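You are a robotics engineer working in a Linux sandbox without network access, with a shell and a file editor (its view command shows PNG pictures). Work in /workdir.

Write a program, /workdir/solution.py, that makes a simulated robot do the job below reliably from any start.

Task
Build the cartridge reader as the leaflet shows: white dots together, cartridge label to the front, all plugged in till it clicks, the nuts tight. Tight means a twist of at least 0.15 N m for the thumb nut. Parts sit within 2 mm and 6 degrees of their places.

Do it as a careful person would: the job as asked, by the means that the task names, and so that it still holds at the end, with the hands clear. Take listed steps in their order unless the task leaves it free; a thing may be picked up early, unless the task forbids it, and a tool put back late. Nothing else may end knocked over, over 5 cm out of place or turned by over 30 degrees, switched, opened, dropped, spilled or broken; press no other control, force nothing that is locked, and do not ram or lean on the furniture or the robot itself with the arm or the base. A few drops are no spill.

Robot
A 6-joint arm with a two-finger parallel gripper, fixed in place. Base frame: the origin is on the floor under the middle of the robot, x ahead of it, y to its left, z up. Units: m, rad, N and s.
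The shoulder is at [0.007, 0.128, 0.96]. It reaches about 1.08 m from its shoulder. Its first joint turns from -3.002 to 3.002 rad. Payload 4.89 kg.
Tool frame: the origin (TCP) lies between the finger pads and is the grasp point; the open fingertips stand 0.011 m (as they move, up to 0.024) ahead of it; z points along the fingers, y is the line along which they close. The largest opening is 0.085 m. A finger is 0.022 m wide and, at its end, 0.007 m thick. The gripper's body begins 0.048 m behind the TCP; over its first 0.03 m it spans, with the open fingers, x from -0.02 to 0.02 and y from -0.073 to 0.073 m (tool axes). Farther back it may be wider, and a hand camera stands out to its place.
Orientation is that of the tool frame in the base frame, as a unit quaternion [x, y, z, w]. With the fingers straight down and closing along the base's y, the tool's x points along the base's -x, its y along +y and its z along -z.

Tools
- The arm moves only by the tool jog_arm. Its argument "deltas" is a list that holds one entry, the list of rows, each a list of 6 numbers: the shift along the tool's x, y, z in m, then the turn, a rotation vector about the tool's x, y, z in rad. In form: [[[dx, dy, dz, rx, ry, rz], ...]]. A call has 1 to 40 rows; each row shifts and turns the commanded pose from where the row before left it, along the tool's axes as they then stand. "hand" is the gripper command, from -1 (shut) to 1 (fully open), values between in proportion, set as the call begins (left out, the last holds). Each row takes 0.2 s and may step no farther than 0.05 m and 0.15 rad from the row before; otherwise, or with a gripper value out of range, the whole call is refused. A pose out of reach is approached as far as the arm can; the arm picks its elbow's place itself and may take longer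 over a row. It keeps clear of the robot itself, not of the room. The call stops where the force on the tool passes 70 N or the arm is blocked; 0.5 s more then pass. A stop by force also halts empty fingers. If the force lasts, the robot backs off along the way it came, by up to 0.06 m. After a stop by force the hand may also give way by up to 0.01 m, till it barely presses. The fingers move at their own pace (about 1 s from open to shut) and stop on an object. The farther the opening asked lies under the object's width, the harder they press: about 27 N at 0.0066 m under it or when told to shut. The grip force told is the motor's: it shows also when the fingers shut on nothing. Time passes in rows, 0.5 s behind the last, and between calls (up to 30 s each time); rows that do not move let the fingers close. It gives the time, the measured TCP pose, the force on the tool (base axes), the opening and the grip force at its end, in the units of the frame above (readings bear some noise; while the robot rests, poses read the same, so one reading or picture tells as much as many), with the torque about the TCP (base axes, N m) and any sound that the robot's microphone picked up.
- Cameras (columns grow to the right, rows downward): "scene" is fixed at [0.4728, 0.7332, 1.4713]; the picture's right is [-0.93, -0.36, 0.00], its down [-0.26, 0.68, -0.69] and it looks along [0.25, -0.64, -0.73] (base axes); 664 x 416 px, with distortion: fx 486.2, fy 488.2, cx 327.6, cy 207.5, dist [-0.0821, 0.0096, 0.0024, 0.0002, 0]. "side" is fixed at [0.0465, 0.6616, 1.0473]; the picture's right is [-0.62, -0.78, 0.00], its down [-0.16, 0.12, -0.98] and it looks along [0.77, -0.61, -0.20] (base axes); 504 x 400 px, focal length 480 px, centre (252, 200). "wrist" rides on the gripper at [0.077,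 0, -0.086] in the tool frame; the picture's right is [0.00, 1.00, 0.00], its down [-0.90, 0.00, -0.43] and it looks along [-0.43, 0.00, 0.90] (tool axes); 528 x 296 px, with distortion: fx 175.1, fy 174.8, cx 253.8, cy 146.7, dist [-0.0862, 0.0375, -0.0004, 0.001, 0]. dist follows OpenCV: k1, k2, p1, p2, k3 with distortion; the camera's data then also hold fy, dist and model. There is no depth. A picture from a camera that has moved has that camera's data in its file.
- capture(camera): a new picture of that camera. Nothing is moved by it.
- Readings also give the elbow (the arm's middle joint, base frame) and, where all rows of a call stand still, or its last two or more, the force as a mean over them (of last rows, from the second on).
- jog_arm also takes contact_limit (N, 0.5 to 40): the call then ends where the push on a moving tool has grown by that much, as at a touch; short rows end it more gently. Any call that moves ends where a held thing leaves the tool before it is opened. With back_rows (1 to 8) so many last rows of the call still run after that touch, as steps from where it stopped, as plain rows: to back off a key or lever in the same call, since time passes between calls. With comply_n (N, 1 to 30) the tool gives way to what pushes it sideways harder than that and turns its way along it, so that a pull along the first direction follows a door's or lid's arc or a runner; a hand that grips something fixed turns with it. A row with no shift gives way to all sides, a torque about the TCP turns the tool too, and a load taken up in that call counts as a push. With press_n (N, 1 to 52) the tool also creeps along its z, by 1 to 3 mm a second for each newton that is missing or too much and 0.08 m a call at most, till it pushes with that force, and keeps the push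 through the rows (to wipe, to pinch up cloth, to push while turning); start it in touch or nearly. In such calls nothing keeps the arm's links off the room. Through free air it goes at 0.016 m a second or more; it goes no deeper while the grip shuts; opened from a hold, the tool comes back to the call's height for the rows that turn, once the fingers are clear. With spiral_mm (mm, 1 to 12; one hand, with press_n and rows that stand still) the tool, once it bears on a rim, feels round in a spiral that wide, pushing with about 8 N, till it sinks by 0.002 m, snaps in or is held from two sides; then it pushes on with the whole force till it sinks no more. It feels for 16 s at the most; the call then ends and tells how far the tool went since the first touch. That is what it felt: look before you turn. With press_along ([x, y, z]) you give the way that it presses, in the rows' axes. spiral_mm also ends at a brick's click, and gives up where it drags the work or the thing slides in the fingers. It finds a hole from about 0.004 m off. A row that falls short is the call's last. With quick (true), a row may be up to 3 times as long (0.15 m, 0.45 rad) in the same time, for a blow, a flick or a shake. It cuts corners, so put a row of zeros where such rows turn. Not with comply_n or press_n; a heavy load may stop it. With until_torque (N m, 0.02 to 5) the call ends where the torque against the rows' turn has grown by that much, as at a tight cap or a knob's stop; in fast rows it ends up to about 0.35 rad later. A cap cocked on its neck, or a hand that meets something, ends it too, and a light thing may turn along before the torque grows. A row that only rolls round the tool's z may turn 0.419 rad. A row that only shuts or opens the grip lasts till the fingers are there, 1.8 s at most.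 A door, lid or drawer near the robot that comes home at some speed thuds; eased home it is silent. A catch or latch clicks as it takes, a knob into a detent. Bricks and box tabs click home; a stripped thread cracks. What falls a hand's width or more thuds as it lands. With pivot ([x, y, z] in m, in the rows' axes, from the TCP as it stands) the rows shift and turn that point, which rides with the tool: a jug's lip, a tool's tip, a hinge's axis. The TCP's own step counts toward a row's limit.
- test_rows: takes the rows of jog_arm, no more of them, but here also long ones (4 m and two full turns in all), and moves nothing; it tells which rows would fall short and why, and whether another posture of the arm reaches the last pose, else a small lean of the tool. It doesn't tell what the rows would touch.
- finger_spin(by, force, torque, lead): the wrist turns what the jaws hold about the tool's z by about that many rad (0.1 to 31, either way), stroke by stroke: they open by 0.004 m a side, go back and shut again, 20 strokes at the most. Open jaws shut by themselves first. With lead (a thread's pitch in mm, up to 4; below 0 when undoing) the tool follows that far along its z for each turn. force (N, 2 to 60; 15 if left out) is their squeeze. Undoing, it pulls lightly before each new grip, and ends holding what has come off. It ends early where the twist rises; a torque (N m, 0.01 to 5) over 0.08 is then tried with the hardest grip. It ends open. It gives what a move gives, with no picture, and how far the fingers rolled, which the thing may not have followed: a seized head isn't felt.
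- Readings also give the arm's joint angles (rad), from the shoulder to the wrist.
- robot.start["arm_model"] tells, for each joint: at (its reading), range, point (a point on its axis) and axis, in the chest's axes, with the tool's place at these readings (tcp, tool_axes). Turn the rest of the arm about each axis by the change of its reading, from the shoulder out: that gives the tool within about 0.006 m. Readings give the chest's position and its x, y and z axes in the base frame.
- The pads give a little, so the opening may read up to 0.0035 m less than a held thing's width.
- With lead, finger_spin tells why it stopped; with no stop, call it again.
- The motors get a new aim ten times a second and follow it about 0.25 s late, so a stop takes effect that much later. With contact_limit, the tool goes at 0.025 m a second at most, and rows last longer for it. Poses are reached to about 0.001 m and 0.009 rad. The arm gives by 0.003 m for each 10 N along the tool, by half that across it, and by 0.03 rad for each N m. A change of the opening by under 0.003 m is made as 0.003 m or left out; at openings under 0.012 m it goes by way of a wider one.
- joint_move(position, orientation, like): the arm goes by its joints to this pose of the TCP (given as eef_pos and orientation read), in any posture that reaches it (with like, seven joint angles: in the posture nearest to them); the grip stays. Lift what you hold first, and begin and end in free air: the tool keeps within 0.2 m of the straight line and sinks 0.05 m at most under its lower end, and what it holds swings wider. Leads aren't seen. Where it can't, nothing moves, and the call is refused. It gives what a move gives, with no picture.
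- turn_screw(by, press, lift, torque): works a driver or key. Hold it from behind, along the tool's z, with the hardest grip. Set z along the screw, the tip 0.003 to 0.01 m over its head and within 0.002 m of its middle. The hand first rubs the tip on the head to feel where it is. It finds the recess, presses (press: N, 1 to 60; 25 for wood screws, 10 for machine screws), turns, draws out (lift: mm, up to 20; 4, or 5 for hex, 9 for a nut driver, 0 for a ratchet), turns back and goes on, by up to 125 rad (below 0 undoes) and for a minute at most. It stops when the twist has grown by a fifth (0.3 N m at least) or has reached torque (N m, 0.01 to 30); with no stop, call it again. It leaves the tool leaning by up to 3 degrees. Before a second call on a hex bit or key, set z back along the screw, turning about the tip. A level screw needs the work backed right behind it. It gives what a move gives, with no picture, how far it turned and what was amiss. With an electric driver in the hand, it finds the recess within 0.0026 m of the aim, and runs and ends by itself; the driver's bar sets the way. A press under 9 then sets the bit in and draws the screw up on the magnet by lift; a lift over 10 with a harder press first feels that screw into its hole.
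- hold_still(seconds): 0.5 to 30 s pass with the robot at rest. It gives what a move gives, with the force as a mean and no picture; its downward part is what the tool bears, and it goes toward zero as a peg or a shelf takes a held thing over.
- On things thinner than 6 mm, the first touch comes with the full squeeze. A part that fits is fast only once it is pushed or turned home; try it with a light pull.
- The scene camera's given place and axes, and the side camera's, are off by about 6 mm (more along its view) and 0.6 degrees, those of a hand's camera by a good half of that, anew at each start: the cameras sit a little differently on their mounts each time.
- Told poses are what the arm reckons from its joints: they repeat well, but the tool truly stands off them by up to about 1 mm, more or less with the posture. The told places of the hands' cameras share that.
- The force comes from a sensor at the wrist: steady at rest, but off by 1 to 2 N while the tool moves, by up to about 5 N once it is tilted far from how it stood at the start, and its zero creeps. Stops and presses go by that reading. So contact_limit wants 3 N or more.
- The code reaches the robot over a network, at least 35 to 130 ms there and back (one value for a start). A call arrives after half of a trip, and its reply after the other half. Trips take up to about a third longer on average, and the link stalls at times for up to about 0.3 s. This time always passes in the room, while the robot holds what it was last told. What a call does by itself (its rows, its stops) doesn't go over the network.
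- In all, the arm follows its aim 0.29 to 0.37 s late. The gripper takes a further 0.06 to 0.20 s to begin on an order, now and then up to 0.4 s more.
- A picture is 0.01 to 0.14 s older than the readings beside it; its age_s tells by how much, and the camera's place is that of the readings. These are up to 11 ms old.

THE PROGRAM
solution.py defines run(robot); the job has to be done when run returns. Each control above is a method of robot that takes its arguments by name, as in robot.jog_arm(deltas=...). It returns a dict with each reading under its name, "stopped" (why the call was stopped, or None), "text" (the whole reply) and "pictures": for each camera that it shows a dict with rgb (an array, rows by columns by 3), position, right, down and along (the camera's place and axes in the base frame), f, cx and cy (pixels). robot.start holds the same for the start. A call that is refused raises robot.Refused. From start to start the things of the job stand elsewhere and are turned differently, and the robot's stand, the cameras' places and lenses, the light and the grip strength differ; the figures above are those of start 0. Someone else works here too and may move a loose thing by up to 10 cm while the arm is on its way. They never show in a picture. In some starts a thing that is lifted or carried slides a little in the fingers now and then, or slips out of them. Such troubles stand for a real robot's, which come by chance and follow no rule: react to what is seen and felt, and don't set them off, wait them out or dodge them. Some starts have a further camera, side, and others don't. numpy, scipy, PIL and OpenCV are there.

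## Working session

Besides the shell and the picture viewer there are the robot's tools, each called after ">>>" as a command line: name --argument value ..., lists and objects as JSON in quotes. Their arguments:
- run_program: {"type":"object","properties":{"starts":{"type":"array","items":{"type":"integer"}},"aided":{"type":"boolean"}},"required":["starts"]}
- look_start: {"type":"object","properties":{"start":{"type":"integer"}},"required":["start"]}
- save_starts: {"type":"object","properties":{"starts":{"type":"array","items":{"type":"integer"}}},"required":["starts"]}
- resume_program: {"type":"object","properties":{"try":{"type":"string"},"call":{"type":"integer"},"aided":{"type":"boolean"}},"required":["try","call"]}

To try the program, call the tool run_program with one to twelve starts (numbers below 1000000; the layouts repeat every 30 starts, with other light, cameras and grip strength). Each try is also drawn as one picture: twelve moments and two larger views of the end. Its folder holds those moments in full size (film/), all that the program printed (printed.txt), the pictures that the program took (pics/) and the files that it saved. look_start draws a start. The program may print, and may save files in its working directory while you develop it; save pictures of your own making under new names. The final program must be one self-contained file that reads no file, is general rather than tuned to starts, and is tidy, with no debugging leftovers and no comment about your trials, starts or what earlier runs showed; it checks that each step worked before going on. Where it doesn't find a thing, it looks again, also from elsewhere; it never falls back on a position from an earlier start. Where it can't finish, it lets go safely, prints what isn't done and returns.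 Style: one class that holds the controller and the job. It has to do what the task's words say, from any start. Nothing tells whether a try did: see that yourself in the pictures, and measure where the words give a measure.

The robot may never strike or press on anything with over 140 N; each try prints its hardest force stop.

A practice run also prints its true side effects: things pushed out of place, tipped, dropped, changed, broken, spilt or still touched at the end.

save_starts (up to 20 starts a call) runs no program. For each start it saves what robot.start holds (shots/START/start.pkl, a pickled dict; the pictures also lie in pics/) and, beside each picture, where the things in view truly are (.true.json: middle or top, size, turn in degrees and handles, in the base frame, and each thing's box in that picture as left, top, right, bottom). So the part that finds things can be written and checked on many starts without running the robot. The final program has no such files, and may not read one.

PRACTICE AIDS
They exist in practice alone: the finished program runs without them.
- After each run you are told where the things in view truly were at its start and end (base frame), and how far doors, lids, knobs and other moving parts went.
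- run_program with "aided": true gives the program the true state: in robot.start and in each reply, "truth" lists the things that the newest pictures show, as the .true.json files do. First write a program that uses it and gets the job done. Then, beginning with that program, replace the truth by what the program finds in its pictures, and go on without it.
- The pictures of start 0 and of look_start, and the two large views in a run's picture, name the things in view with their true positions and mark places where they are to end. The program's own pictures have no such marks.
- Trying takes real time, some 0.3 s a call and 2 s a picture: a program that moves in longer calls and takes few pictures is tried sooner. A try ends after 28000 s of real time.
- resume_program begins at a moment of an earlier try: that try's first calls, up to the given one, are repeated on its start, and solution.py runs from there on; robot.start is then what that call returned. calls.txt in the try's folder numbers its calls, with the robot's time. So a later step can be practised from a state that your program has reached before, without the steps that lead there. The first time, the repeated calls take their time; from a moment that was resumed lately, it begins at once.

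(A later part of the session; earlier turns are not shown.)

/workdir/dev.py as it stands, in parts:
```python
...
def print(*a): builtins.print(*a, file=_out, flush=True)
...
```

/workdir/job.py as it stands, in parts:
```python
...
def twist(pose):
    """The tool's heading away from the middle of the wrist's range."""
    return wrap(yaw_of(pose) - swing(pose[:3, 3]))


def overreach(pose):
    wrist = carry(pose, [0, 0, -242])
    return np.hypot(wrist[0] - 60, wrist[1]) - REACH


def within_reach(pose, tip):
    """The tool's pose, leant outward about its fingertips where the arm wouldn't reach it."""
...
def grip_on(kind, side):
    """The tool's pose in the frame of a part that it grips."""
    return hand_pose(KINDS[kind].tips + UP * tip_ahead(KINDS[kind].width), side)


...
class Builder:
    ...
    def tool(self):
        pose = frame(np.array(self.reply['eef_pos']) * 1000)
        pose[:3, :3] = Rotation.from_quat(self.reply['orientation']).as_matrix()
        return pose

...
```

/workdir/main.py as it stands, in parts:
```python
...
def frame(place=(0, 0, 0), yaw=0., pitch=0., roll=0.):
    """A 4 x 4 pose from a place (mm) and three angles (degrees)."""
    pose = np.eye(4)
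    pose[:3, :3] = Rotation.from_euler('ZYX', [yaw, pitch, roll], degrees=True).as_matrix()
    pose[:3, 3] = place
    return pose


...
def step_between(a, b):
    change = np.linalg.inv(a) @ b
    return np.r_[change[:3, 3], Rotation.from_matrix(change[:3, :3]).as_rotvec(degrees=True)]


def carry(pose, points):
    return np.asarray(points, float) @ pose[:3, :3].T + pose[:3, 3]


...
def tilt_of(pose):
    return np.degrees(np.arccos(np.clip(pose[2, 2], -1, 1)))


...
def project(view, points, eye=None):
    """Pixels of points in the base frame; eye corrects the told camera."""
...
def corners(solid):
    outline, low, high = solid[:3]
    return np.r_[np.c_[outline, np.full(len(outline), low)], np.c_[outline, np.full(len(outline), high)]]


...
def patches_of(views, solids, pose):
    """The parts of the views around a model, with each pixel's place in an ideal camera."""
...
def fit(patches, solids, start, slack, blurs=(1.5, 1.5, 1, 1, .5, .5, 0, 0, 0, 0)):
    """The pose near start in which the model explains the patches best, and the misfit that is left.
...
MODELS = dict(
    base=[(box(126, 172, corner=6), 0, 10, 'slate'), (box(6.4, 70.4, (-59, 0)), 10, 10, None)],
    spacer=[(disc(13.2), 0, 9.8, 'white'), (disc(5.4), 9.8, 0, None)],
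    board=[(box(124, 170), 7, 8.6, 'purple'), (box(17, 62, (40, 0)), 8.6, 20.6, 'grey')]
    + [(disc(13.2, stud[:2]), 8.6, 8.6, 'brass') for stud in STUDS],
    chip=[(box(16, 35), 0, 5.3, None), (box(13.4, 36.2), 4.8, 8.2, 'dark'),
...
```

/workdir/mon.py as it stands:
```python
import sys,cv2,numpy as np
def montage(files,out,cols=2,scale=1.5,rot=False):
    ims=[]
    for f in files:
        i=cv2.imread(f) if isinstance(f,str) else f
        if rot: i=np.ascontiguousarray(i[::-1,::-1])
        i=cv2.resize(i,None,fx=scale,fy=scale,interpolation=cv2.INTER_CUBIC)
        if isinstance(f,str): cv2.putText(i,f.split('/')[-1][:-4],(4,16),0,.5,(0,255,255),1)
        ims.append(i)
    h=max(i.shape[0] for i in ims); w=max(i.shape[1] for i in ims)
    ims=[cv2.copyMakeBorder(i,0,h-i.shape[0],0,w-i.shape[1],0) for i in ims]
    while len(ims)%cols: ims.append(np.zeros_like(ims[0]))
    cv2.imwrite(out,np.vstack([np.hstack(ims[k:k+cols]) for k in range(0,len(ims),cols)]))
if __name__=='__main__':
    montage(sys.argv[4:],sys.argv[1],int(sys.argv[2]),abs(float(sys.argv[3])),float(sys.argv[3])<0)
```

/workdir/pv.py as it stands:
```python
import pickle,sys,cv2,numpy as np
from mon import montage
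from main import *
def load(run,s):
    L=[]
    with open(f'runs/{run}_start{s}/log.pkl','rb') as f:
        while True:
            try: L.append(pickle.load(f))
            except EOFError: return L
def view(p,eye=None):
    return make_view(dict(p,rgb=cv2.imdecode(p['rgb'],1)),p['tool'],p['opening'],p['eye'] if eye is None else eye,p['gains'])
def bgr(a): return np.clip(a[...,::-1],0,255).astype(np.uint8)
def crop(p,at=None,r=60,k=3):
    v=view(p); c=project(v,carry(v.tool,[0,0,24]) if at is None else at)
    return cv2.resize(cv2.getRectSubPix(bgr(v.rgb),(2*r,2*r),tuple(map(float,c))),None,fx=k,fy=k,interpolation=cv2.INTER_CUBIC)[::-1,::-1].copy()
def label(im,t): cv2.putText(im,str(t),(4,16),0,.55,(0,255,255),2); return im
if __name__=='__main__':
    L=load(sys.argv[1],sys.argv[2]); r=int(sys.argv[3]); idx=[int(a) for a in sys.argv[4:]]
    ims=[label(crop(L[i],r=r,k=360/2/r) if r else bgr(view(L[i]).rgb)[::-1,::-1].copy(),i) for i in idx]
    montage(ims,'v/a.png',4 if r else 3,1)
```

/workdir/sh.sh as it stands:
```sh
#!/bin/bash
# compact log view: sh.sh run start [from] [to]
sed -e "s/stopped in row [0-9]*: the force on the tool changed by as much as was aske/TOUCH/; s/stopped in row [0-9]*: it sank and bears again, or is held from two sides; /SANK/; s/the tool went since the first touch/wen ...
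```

```bash
cd /workdir && export OPENBLAS_NUM_THREADS=1; python - <<'EOF'
from pv import *
np.set_printoptions(suppress=True,precision=2,linewidth=200)
L=load('021',17)
print(L[68]['tool'], overreach(L[68]['tool']))
part=frame([900.4,351.3,743.9],.2)
for side in (90,-90):
    g=within_reach(part@grip_on('board',side),24); print(g[:3,2],g[:3,3],overreach(g),twist(g))
import pickle
d=pickle.load(open('shots/17/start.pkl','rb')); print([ (j['range']) for j in d['arm_model']['joints']] if 'joints' in d['arm_model'] else d['arm_model'])
EOF
f() { ./sh.sh 021 $1 | awk "/== step $2 /{p=1}p" | grep -vE " (hold|done|track|score|slide|still|free|found) |NOT ACC" | cut -c1-170 | head -$3; echo; }; f 3 8 18; f 9 8 22; f 6 8 34
```

```text
[[ -0.6    0.8   -0.02 901.1 ]
 [  0.8    0.6   -0.04 347.2 ]
 [ -0.02  -0.04  -1.   837.6 ]
 [  0.     0.     0.     1.  ]] 12.259335642313317
[ 0.13  0.05 -0.99] [937.27 350.27 778.09] 5.941701618354045 76.34563449519862
[ 0.13  0.05 -0.99] [937.27 350.27 778.09] 5.941701618354045 -103.65436550480139
{'at': [0.41225, 0.09599, 0.0, 1.79594, 1.89124, 1.57045, 0.4119], 'range': [[-2.96706, 2.96706], [-1.65806, 1.95477], [0.0, 0.0], [0.03491, 2.86234], [-1.15192, 4.76475], [-2.96706, 2.96706], [-3.05433, 3.05433]], 'point': [[0.06, 0.0, 0.0], [0.0047, 0.1264, 0.0], [0.0047, 0.1264, 0.0], [0.0945, 0.0227, 0.423], [0.4353, 0.1717, 0.2993], [0.3845, 0.2881, 0.2993], [0.476, 0.3282, 0.1992]], 'axis': [[0.0, 0.0, 1.0], [-0.4006, 0.9163, 0.0], [0.0, 0.0, 0.0], [-0.4006, 0.9163, 0.0], [0.4006, -0.9163, 0.0], [-0.9163, -0.4006, 0.0008], [-0.0008, 0.0, -1.0]], 'slides': [False, False, False, False, False, False, False], 'tcp': [0.4759, 0.3282, 0.0572], 'tool_axes': [[-1.0, -0.0002, 0.0008], [-0.0002, 1.0, 0.0], [-0.0008, 0.0, -1.0]]}
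== step 8 after call 395 time 556 cpu 38
579 p141 gripped display [490.4 341.3 749.2] yaw -167.6 tilt 0.0 | err [ 1.4 -0.7 -0.8] yaw 0 true tilt 0 True 26.8 [ 0. 0. 0. 0. 0. 180.]
 591 #416 {lim: 4} [605.6 75.3 801.5] [0.2, 0.1, 0.0] w26.8 ['TOUCH']
591 p143 touch display [ 0.3 -0.8 -5.9 -0.2 -0. -0.3]
 593 #417 {P: 24} [605.8 76.3 796.7] [-1.9, 1.3, 7.7] w26.8 []
593 p143 pressed display [ 1.3 -0.6 -1.1 -0.1 -0.2 -0.3]
 595 #418 {} [605.2 75.4 803. ] [0.0, 2.1, -3.1] w26.8 ['heard: snap']
 600 #423 {lim: 4} [605.5 75.7 797. ] [-0.1, 1.1, -1.5] w26.8 ['TOUCH']
600 p144 touch display [ 0.7 -0.9 -1.4 -0.1 0.2 -0.1]
 608 #424 {P: 24, sp: 3} [604. 75.4 795.5] [0.8, 0.3, 0.9] w26.8 ['went: [-0.0015, -0.0002, -0.0005]', 'SANK']
608 p144 pressed display [ 0.4 -2.4 0.1 -1.9 0.5 -0.1]
 614 #430 {lim: 4} [606. 75.3 801.1] [-0.2, 0.6, -2.7] w26.8 ['TOUCH']
614 p145 touch display [ 0.3 -0.4 -5.5 0.4 0.2 0.1]
 622 #431 {P: 24, sp: 3} [604.4 75.7 795.2] [0.5, -0.4, -0.3] w26.8 ['went: [-0.0014, 0.0002, -0.002]', 'SANK']
622 p145 pressed display [ 0.7 -2. 0.4 -0.6 0.5 -0. ]
 635 #437 {lim: 4} [490.9 341.8 775.5] [0.5, 0.7, -1.6] w26.8 ['TOUCH']
635 p145 set down display [490.5 341. 749.7] yaw -167.6 tilt 0.0 | err [-115.5 266. -41.3] yaw -168 true tilt 2
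Another try at the display: it wouldn't go into its place.

== step 8 after call 413 time 594 cpu 38
615 p152 gripped display [666.4 404.5 747.2] yaw 122.0 tilt 0.0 | err [-0.6 0.5 -0.8] yaw -0 true tilt 10 True 24.1 [ 0. 0. 0. 0. 0. 180.]
 626 #434 {lim: 4} [805.2 75.8 805.8] [0.7, 0.5, 1.6] w24.1 ['TOUCH']
626 p154 touch display [-0.3 -0.4 -8.4 0.1 0.1 0.2]
 628 #435 {P: 24} [806. 76.4 804.3] [-1.8, 2.7, 18.3] w23.8 []
628 p154 pressed display [ 0.3 0.4 -6.9 -0.6 -0.2 -0. ]
 634 #441 {lim: 4} [805.5 76.4 802.2] [0.5, 0.4, 1.8] w23.8 ['TOUCH']
634 p155 touch display [ 0.3 -0.1 -4.8 0.1 -0.1 -0. ]
 642 #442 {P: 24, sp: 3} [803.5 76.2 800.2] [0.4, -0.5, 2.7] w23.8 ['went: [-0.0019, -0.0001, -0.0018]', 'SANK']
642 p155 pressed display [ 0.1 -2.1 -2.8 -3.3 0.1 0.1]
 648 #448 {lim: 4} [805.6 76.1 801.1] [0.5, 0.1, 1.1] w23.8 ['TOUCH']
648 p156 touch display [-0. -0. -3.7 -0.2 -0. -0. ]
 655 #449 {P: 24, sp: 3} [804.1 75.8 800.4] [0.2, 0.0, 2.1] w23.8 ['went: [-0.0017, -0.0005, -0.0009]', 'SANK']
655 p156 pressed display [-0.3 -1.5 -3. -2.5 0.7 -0. ]
 665 #455 {lim: 4} [666.4 404.3 780.5] [1.0, 0.5, 0.7] w23.8 ['TOUCH']
665 p156 set down display [666.5 404.6 746.4] yaw 122.0 tilt 0.0 | err [-140.5 329.6 -43.6] yaw 122 true tilt 12
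Another try at the display: it wouldn't go into its place.
690 p165 survey
708 p171 survey
726 p177 survey
Not finished: the display wasn't found.
 745 #513 {} [870.5 387. 939.1] [0.4, 0.6, 0.3] w85.1 ['out of reach, approached as far as the arm can: row 2 (row 2: joint 3 ']

== step 8 after call 302 time 441 cpu 32
465 p107 gripped display [576.9 310.7 746.7] yaw 162.9 tilt 8.1 | err [-1.1 -1.3 -1.3] yaw -0 true tilt 10 True 26.7 [ 0. -0. 0. 0. -0. 180.]
 473 #322 {lim: 4} [621.5 296.8 772.5] [0.4, -0.2, 0.4] w26.7 ['TOUCH']
473 p108 set down display [621.7 296.4 748.8] yaw 162.9 tilt 0.0 | err [ 44.7 -15.6 0.8] yaw -0 true tilt 10
500 p113 gripped display [621.8 296.7 748.9] yaw 162.9 tilt 0.0 | err [-0.2 -1.3 -1.1] yaw -0 true tilt 0 True 26.7 [ 0. 0. 0. 0. -0. 180.]
 512 #348 {lim: 4} [704.6 74.8 801.9] [-1.0, -0.4, 1.3] w26.7 ['TOUCH']
512 p115 touch display [-0.2 0. -5.8 0. 0. 0. ]
 514 #349 {P: 24} [704.8 75.7 798.2] [-6.6, 3.1, 19.6] w26.7 []
514 p115 pressed display [ 0.7 0.2 -2.1 0. -0.2 -0.1]
 520 #355 {lim: 4} [705.1 74.8 798.3] [-0.3, -0.4, 1.4] w26.7 ['TOUCH']
520 p116 touch display [-0.2 0.5 -2.2 0. -0.2 0. ]
 536 #356 {P: 24, sp: 3} [704.9 77.1 796.9] [-0.6, -0.4, 2.3] w26.7 ['went: [-0.0001, 0.0024, -0.0015]', 'SANK']
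536 p116 pressed display [ 2.1 0.3 -0.8 0.3 -1. -0.2]
 542 #362 {lim: 4} [704.9 75. 797.6] [-0.8, -0.5, 0.7] w26.7 ['TOUCH']
542 p117 touch display [ 0. 0.3 -1.5 -0. 0.2 -0.2]
 551 #363 {P: 24, sp: 3} [703.1 76.2 796.6] [-1.7, -0.7, 2.7] w26.7 ['went: [-0.0016, 0.0012, -0.0007]', 'SANK']
551 p117 pressed display [ 1.2 -1.5 -0.5 -1.4 0.1 -0.1]
 563 #369 {lim: 4} [621.9 296.6 772.4] [-0.9, -0.2, 1.0] w26.7 ['TOUCH']
563 p117 set down display [621.9 297. 748.3] yaw 162.9 tilt 0.0 | err [-83.1 223. -43.7] yaw 163 true tilt 9
Another try at the display: it wouldn't go into its place.
596 p126 gripped display [622.7 298.2 748.9] yaw 163.2 tilt 0.0 | err [-0.3 -1.8 -1.1] yaw 0 true tilt 0 True 26.7 [ 0. 0. 0. 0. -0. 180.]
 608 #403 {lim: 4} [704.2 74.7 802. ] [-0.6, -0.6, 2.2] w26.7 ['TOUCH']
608 p128 touch display [-0.5 0.3 -5.8 -0.2 -0. 0.3]
 609 #404 {P: 24} [704.9 74.8 800.9] [-5.3, -0.3, 23.2] w26.7 []
609 p128 pressed display [-0.4 1. -4.7 -0.1 -0.1 0.3]
 616 #410 {lim: 4} [704.4 75.6 802. ] [-0.9, -0.5, 2.2] w26.7 ['TOUCH']
616 p129 touch display [ 0.4 0.5 -5.8 -0.1 0.1 0.3]
 622 #411 {P: 24, sp: 3} [703.8 76.8 795.2] [-0.9, -0.7, 3.7] w26.7 ['went: [-0.0004, 0.0012, -0.0055]', 'heard: snap', 'SANK']
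622 p129 pressed display [ 1.6 -0.1 1. -0.1 0.6 0.1]
636 p133 sits display [704.5 75.4 772.4] yaw 0.3 tilt 0.0 | err [-0.5 -0.6 -1.6] yaw 0 true tilt 0 [ 0.1 0.2 -0.2 0.1]
== step 9 after call 424 time 636 cpu 38
661 p138 gripped controller [685.7 309.8 749.2] yaw 0.9 tilt 10.3 | err [ 0.7 -1.2 -1.8] yaw 1 true tilt 0 True 2.7 [ 0. 0. 0. 0. -0. -0.]
Another try at the controller: the grip missed it.
694 p147 gripped controller [690.6 310.1 749.1] yaw 1.9 tilt 10.9 | err [ 0.6 -0.9 -1.9] yaw 1 true tilt 0 True 0.5 [ 0. 0. 0. -0. 0. 0.]
```

```bash
cd /workdir && for k in chip display controller knob cartridge; do for s in 0 1 2 3 5 6 7 8 9 14 23; do ./sh.sh 021 $s | awk -v k=$k -v s=$s '/ gripped /{first=1} $3=="touch"&&$4==k&&first{t=$0; sub(/.*\[/,"",t); sub(/\]/,"",t); getline a; getline b; f=a; sub(/.*\} \[[^]]*\] /,"",f); sub(/.*\[/,"",b); split(t,T," "); split(b,B," "); print k,s,"touch",T[1],T[2],T[3],"-> ",B[1],B[2],B[3],f; first=0}'; done; done | cut -c1-110; for k in spacer board display controller nut knob cartridge; do grep -h " sits $k" runs/021_start*/out.txt | sed 's/.*\[//; s/\]//' | awk -v k=$k '$1*$1+$2*$2<4{n++;for(i=1;i<=4;i++){s[i]+=$i;q[i]+=$i*$i}}END{printf "%s n=%d",k,n;for(i=1;i<=4;i++)printf "  %.2f+-%.2f",s[i]/n,sqrt(q[i]/n-(s[i]/n)^2);print ""}'; done; ./sh.sh 021 8 | awk '/== step 9/{p=1}p' | grep -vE " (hold|done|track|score|still) |NOT ACC" | head -12 | cut -c1-170
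```

```text
chip 1 touch 0.5 -0.2 -3.4 ->  0.7 -0.6 0.9 [-5.3, 0.2, 23.8] w16.0 ['heard: snap']
chip 1 touch -0. -0.2 -1.2 ->  -0.4 0. 0.6 [-5.9, 0.4, 22.6] w16.0 ['heard: snap']
chip 2 touch -0.1 -0. -3.2 ->  -0.1 -0.4 -0.4 [-5.9, 1.1, 25.5] w15.8 ['heard: snap']
chip 2 touch -0.3 0.6 -2.7 ->  -0.6 0.4 -0.2 [-6.1, 1.5, 24.3] w15.8 ['heard: snap']
chip 3 touch 0.2 0.6 -1.8 ->  -0.4 0.4 -0.4 [-5.2, 0.2, 23.2] w16.1 ['heard: snap']
chip 3 touch -0.4 0.6 -3.9 ->  -0.3 0.7 -3.5 [-5.6, 0.7, 23.7] w16.1 []
chip 5 touch -0.5 0.7 -3. ->  -0.1 0.8 0.5 [-4.8, -0.3, 20.6] w16.1 ['heard: snap']
chip 5 touch 0.3 -1. -0.8 ->  0.5 -0.2 0.5 [-4.4, 0.2, 24.0] w16.1 ['heard: snap']
chip 6 touch 0.6 -0.3 -2.3 ->  0.6 0.1 -0.5 [-3.7, -0.5, 24.3] w16.0 ['heard: snap']
chip 6 touch 0.6 0.1 -1.7 ->  0.6 0.3 0.1 [-6.1, -0.6, 24.4] w16.0 ['heard: snap']
chip 7 touch -0. 0.2 -2.7 ->  -0.4 0. 0.8 [-4.2, 3.6, 23.1] w16.0 ['heard: snap']
chip 7 touch 0.6 0. -1.2 ->  0.3 0.3 0. [-6.6, 1.0, 23.6] w16.0 ['heard: snap']
chip 8 touch 0.1 0. -2.9 ->  0.4 0.9 -0. [-4.0, 0.3, 23.3] w16.0 ['heard: snap']
chip 8 touch -0.4 -0. -3.4 ->  -0.8 -0.6 -1.9 [-3.1, -0.3, 23.6] w16.0 ['heard: snap']
chip 9 touch -0.8 0.2 -1.6 ->  -0.8 -0.4 -0.6 [-5.3, 0.0, 23.2] w15.8 ['heard: snap']
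chip 9 touch 0.2 -0.5 -3.7 ->  -0.7 -0.1 0.2 [-8.0, 2.4, 24.6] w15.8 ['heard: snap']
chip 14 touch 0.3 0.6 -1.3 ->  0.2 0.4 0.1 [-6.8, -0.2, 25.1] w16.0 ['heard: snap']
chip 14 touch 0.3 -0.6 -2. ->  0.1 -0.5 -0.2 [-6.6, 0.1, 23.9] w16.0 ['heard: snap']
display 1 touch -0.6 -0.3 -5.2 ->  -1.1 -0.2 1.5 [-3.8, 0.6, 21.4] w26.9 ['heard: snap']
display 2 touch -0. -0.6 -5.5 ->  -0.3 -0.4 0.7 [-4.9, 1.9, 21.6] w26.6 ['heard: snap']
display 3 touch 0.3 -0.8 -5.9 ->  1.3 -0.6 -1.1 [-1.9, 1.3, 7.7] w26.8 []
display 5 touch 0.1 -0.2 -4.7 ->  0.2 -0.1 1.3 [-5.4, -0.4, 22.7] w26.8 ['heard: snap']
display 6 touch -0.2 0. -5.8 ->  0.7 0.2 -2.1 [-6.6, 3.1, 19.6] w26.7 []
display 6 touch -0.5 0.3 -5.8 ->  -0.4 1. -4.7 [-5.3, -0.3, 23.2] w26.7 []
display 7 touch -0. -0.1 -6.5 ->  0.2 -0. 1.4 [-8.5, 1.6, 20.6] w26.8 ['heard: snap']
display 8 touch 0.2 -0.6 -6.3 ->  -0. -0.9 0.7 [-2.6, 0.4, 21.6] w26.9 ['heard: snap']
display 9 touch -0.3 -0.4 -8.4 ->  0.3 0.4 -6.9 [-1.8, 2.7, 18.3] w23.8 []
display 14 touch 0.1 0.2 -5.5 ->  0.4 0.2 0.8 [-5.2, 0.1, 22.6] w26.8 ['heard: snap']
controller 1 touch -0.1 0.1 -5.6 ->  0.3 0.2 1.2 [-5.6, -2.1, 21.9] w18.5 ['heard: snap']
controller 5 touch 0.4 0.2 -5.3 ->  -0.5 0. -0.5 [-6.4, 3.2, 20.5] w18.5 []
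controller 5 touch 0.1 0.2 -4.9 ->  -0.4 0. 0.5 [-5.3, 0.5, 22.1] w18.5 ['heard: snap']
knob 1 touch 0.2 0.1 -0.8 ->  0.3 -0.3 0.8 [-7.5, 1.0, 20.7] w19.5 ['heard: snap']
knob 5 touch 0.1 -0.5 -0.4 ->  -0.3 -0.1 0.8 [-0.4, 0.9, 20.3] w20.0 ['heard: snap']
cartridge 1 touch -0.1 -0.1 -7.2 ->  -0. 0.1 0.9 [-3.7, 0.6, 22.6] w8.8 ['heard: snap']
cartridge 5 touch -0.7 -0.1 -8.1 ->  -0.6 0.1 0.6 [-4.5, -0.3, 21.9] w8.8 ['heard: snap']
spacer n=48  -0.02+-0.17  -0.01+-0.18  -0.07+-0.44  0.00+-0.00
board n=11  0.08+-0.10  0.00+-0.15  -0.46+-0.26  0.05+-0.07
display n=7  0.26+-0.09  0.09+-0.16  -0.66+-0.24  0.24+-0.21
controller n=2  0.35+-0.05  -0.05+-0.45  -0.55+-0.15  0.15+-0.05
nut n=8  -0.03+-0.12  0.06+-0.19  0.01+-0.27  0.00+-0.00
knob n=2  0.15+-0.05  0.00+-0.40  -0.30+-0.00  0.00+-0.00
cartridge n=2  0.65+-0.05  0.05+-0.45  -0.55+-0.05  -0.05+-0.35
== step 9 after call 375 time 503 cpu 36
513 p135 free controller [566. 420.1 749. ] yaw -71.2 tilt 10.1 | err [-1. 0.1 -0. ] yaw -0 true tilt 8
513 p135 found controller [566. 420.1 749. ] yaw -71.2 tilt 10.1 | err [-1. 0.1 -0. ] yaw -0 true tilt 8
526 p136 gripped controller [566. 420.1 749. ] yaw -71.2 tilt 10.1 | err [-1. 0.1 -0. ] yaw -0 true tilt 8 True 18.2 [ 0. -0. 0. -0. -0. 0.]
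 530 #393 {} [608.1 392.1 842.2] [-0.2, 0.2, 0.3] w0.0 ['stopped in row 3: the held thing left the tool; the commanded pose is ']
Another try at the controller: it slipped out of the fingers.
553 p145 free controller [605.9 382.5 749.7] yaw -60.4 tilt 9.4 | err [-1.1 0.5 -1.3] yaw -0 true tilt 0
553 p145 found controller [605.9 382.5 749.7] yaw -60.4 tilt 9.4 | err [-1.1 0.5 -1.3] yaw -0 true tilt 0
566 p146 gripped controller [605.9 382.5 749.7] yaw -60.4 tilt 9.4 | err [-1.1 0.5 -1.3] yaw -0 true tilt 0 True 18.2 [ 0. -0. 0. -0. -0. 0.]
 573 #425 {lim: 4} [629.4 345. 774.1] [-0.4, 0.1, 0.9] w18.2 ['TOUCH']
573 p147 set down controller [629.4 345.4 749.7] yaw -60.4 tilt 0.0 | err [ 23.4 -37.6 -1.3] yaw -0 true tilt 0
588 p151 free controller [629.6 344.3 749.6] yaw -61.0 tilt 9.9 | err [-0.4 0.3 -1.4] yaw -1 true tilt 0
```

```bash
cd /workdir && export OPENBLAS_NUM_THREADS=1; cat > ov.py <<'EOF'
from pv import *
def overlay(v,solids,pose,r=26,k=7):
    c=project(v,carry(pose,[0,0,6])); im=cv2.resize(cv2.getRectSubPix(bgr(v.rgb),(2*r,2*r),tuple(map(float,c))),None,fx=k,fy=k,interpolation=cv2.INTER_CUBIC)
    raw=im.copy()
    for so in solids:
        px=(project(v,carry(pose,corners(so)))-c+r)*k-.5
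        n=len(px)//2
        cv2.polylines(im,[px[n:].round().astype(np.int32)],True,(0,255,255),1)
        cv2.polylines(im,[cv2.convexHull(px.round().astype(np.int32))],True,(0,255,0),1)
    return raw,im
EOF
python - <<'EOF'
from ov import *
L=load('021',14); ims=[];raw=[]
pose=frame([617.1,259.6,744.3],16.1)
for i in (137,138,139,140):
    a,b=overlay(view(L[i]),MODELS['controller'],frame([616.3,259.3,744.3],15.5),32,6); raw.append(a); ims.append(b)
montage(raw+ims,'v/a.png',4,1)
EOF
```

```text
(no output)
```

View /workdir/v/a.png

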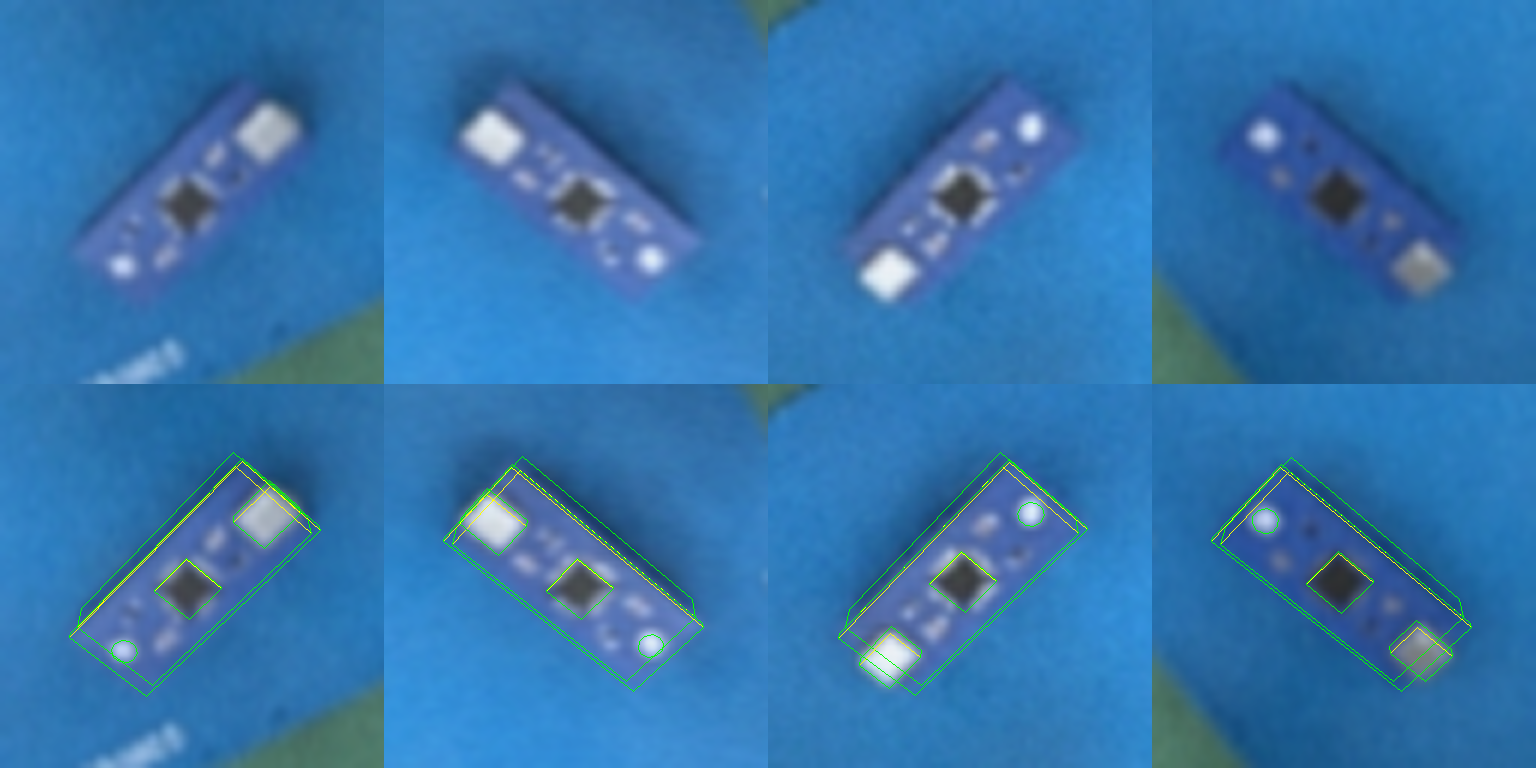

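```bash
cd /workdir && export OPENBLAS_NUM_THREADS=1; cat > t13.py <<'EOF'
from ov import *
np.set_printoptions(suppress=True,precision=2,linewidth=200)
ims=[]
for kind in ('display','controller','chip'):
  for s in (1,2,3,5,6,7,8,9,14):
    L=load('021',s); out=''
    for i,p in enumerate(L):
        if p['held'] and p['held'][0]==kind:
            v=view(p); pose=v.tool@p['held'][1]; sol=MODELS[kind]
            if tilt_of(pose)>3: continue
            r=fit(patches_of([v],sol,pose),sol,pose,(2,2,0,0,0,0)).pose
            d=(np.linalg.inv(v.tool)@r-p['held'][1])[:2,3]
            first=not L[i-1]['held']
            out+=('  | %d '%i if first else ' ')+'(%.1f %.1f)'%tuple(d)
            if kind=='display' and s in(5,6) and len(ims)<8: ims.append(label(overlay(v,sol,r,40,4)[0][::-1,::-1].copy(),(s,i)))
    print(kind,s,out[:200])
montage(ims,'v/a.png',4,1)
EOF
python t13.py
```

```text
display 1   | 150 (-0.0 0.5) (1.1 0.3)
display 2   | 132 (-0.2 0.5) (0.1 0.7)
display 3   | 142 (-0.7 -0.7) (-1.4 1.2) (-1.4 1.2) (-1.2 1.4)
display 5   | 120 (0.2 -0.5) (0.5 0.5)
display 6   | 114 (-0.0 -0.4) (-1.3 0.3) (-1.2 0.1) (-1.1 0.1)  | 127 (-0.3 -0.3) (-1.4 -0.1) (-1.4 0.1)
display 7   | 148 (0.1 -0.7) (-0.0 0.7)
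display 8   | 126 (0.0 0.1) (-0.1 0.9)
display 9   | 153 (0.8 0.8) (0.4 2.1) (0.1 1.7) (0.5 1.9)
display 14   | 125 (-0.3 0.7) (0.1 -0.7)
controller 1   | 167 (-0.0 0.9) (-0.7 -0.3)
controller 2 
controller 3 
controller 5   | 131 (-0.1 -0.1) (1.1 -0.5) (-0.6 -0.5) (0.1 -0.6)  | 144 (-0.2 -0.0) (0.6 -0.8)
controller 6 
controller 7 
controller 8 
controller 9 
controller 14 
chip 1   | 128 (-0.4 -0.5) (-0.8 -0.6)  | 139 (-0.5 0.3) (-0.3 -0.6)
chip 2   | 104 (-0.8 -0.4) (0.4 -0.5)  | 115 (0.0 -0.8) (-0.1 -0.5)
chip 3   | 99 (-0.5 -0.5) (0.9 -1.2)  | 130 (0.0 -0.4) (0.6 1.1) (0.3 1.1)
chip 5   | 92 (0.3 0.3) (0.4 0.4)  | 103 (-0.2 -0.5) (-0.7 0.2)
chip 6   | 86 (0.2 -0.3) (-0.2 0.1)  | 97 (-0.0 -0.5) (-1.3 -0.1)
chip 7   | 120 (0.2 0.5) (0.8 -0.7)  | 131 (-0.1 -0.6) (0.4 0.2)
chip 8   | 80 (0.3 0.6) (-0.4 -1.2)  | 115 (-0.3 -1.3) (2.3 0.6)
chip 9   | 125 (0.9 -1.0) (1.2 -0.9)  | 142 (0.9 -0.2) (1.1 -0.8)
chip 14   | 97 (-0.4 -0.5) (-0.5 -0.7)  | 108 (-0.2 1.0) (0.9 0.8)
```

View /workdir/v/a.png

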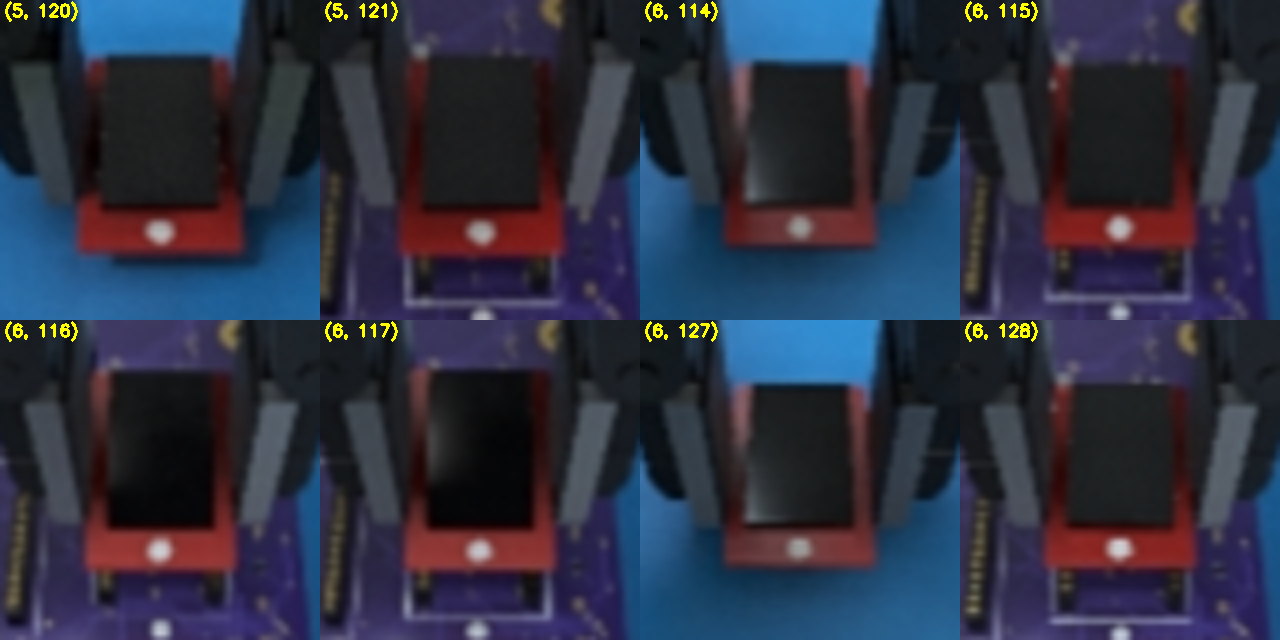

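```bash
cd /workdir && export OPENBLAS_NUM_THREADS=1; python - <<'EOF'
from ov import *
np.set_printoptions(suppress=True,precision=2,linewidth=200)
for s in (6,1,3):
    L=load('021',s); M=[]
    for p in L:
        u,_,vt=np.linalg.svd(np.array([p['right'],p['down'],p['along']]).T); T=np.eye(4); T[:3,:3]=u@vt; T[:3,3]=np.array(p['position'])*1000
        M.append(np.linalg.inv(p['tool'])@T)
    M0=M[0].copy(); M0[:3,3]=np.median([m[:3,3] for m in M],0); M0[:3,:3]=Rotation.from_matrix([m[:3,:3] for m in M]).mean().as_matrix()
    D=np.array([step_between(np.eye(4),m@np.linalg.inv(M0)) for m in M])
    print(s,M0[:3,3],M0[:3,2].round(4).tolist(),'sd',D.std(0),'max',abs(D).max(0))
    if s==6: print(D[112:118]); print([ (k,L[114][k]) for k in L[114] if k in('position','age_s','right')])
EOF
cat runs/021_start6/pics/002_wrist.json | head -c 700
```

```text
6 [ 76.75  -0.26 -85.91] [-0.4301, 0.0, 0.9028] sd [0.51 0.49 0.23 0.1  0.1  0.07] max [1.01 1.19 0.76 0.23 0.25 0.29]
[[-0.32  0.74 -0.21  0.1  -0.04 -0.02]
 [ 0.63  0.    0.09 -0.04 -0.03  0.08]
 [ 0.5  -0.14 -0.08 -0.05 -0.01 -0.01]
 [-0.63  0.71 -0.07  0.1   0.01 -0.07]
 [-0.75  0.35  0.11  0.13  0.   -0.05]
 [-0.81  0.49  0.23  0.13  0.    0.  ]]
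[('position', array([0.6 , 0.22, 0.86])), ('right', array([-0.96,  0.29,  0.  ])), ('age_s', 0.053)]
1 [ 76.68   0.28 -85.95] [-0.4304, -0.0001, 0.9026] sd [0.5  0.55 0.16 0.06 0.05 0.05] max [1.05 1.29 0.5  0.13 0.14 0.14]
3 [ 76.28  -0.29 -85.9 ] [-0.4308, -0.0001, 0.9025] sd [0.79 0.72 0.19 0.08 0.09 0.05] max [1.81 1.66 0.59 0.22 0.21 0.11]
{"position": [0.5125, 0.0892, 1.1749], "right": [-0.0023, 1.0, 0.0017], "down": [0.8362, 0.001, 0.5485], "along": [0.5484, 0.0026, -0.8362], "f": 175.1, "cx": 253.8, "cy": 146.7, "fy": 174.8, "dist": [-0.0862, 0.0375, -0.0004, 0.001, 0], "model": "radial", "age_s": 0.053}
```

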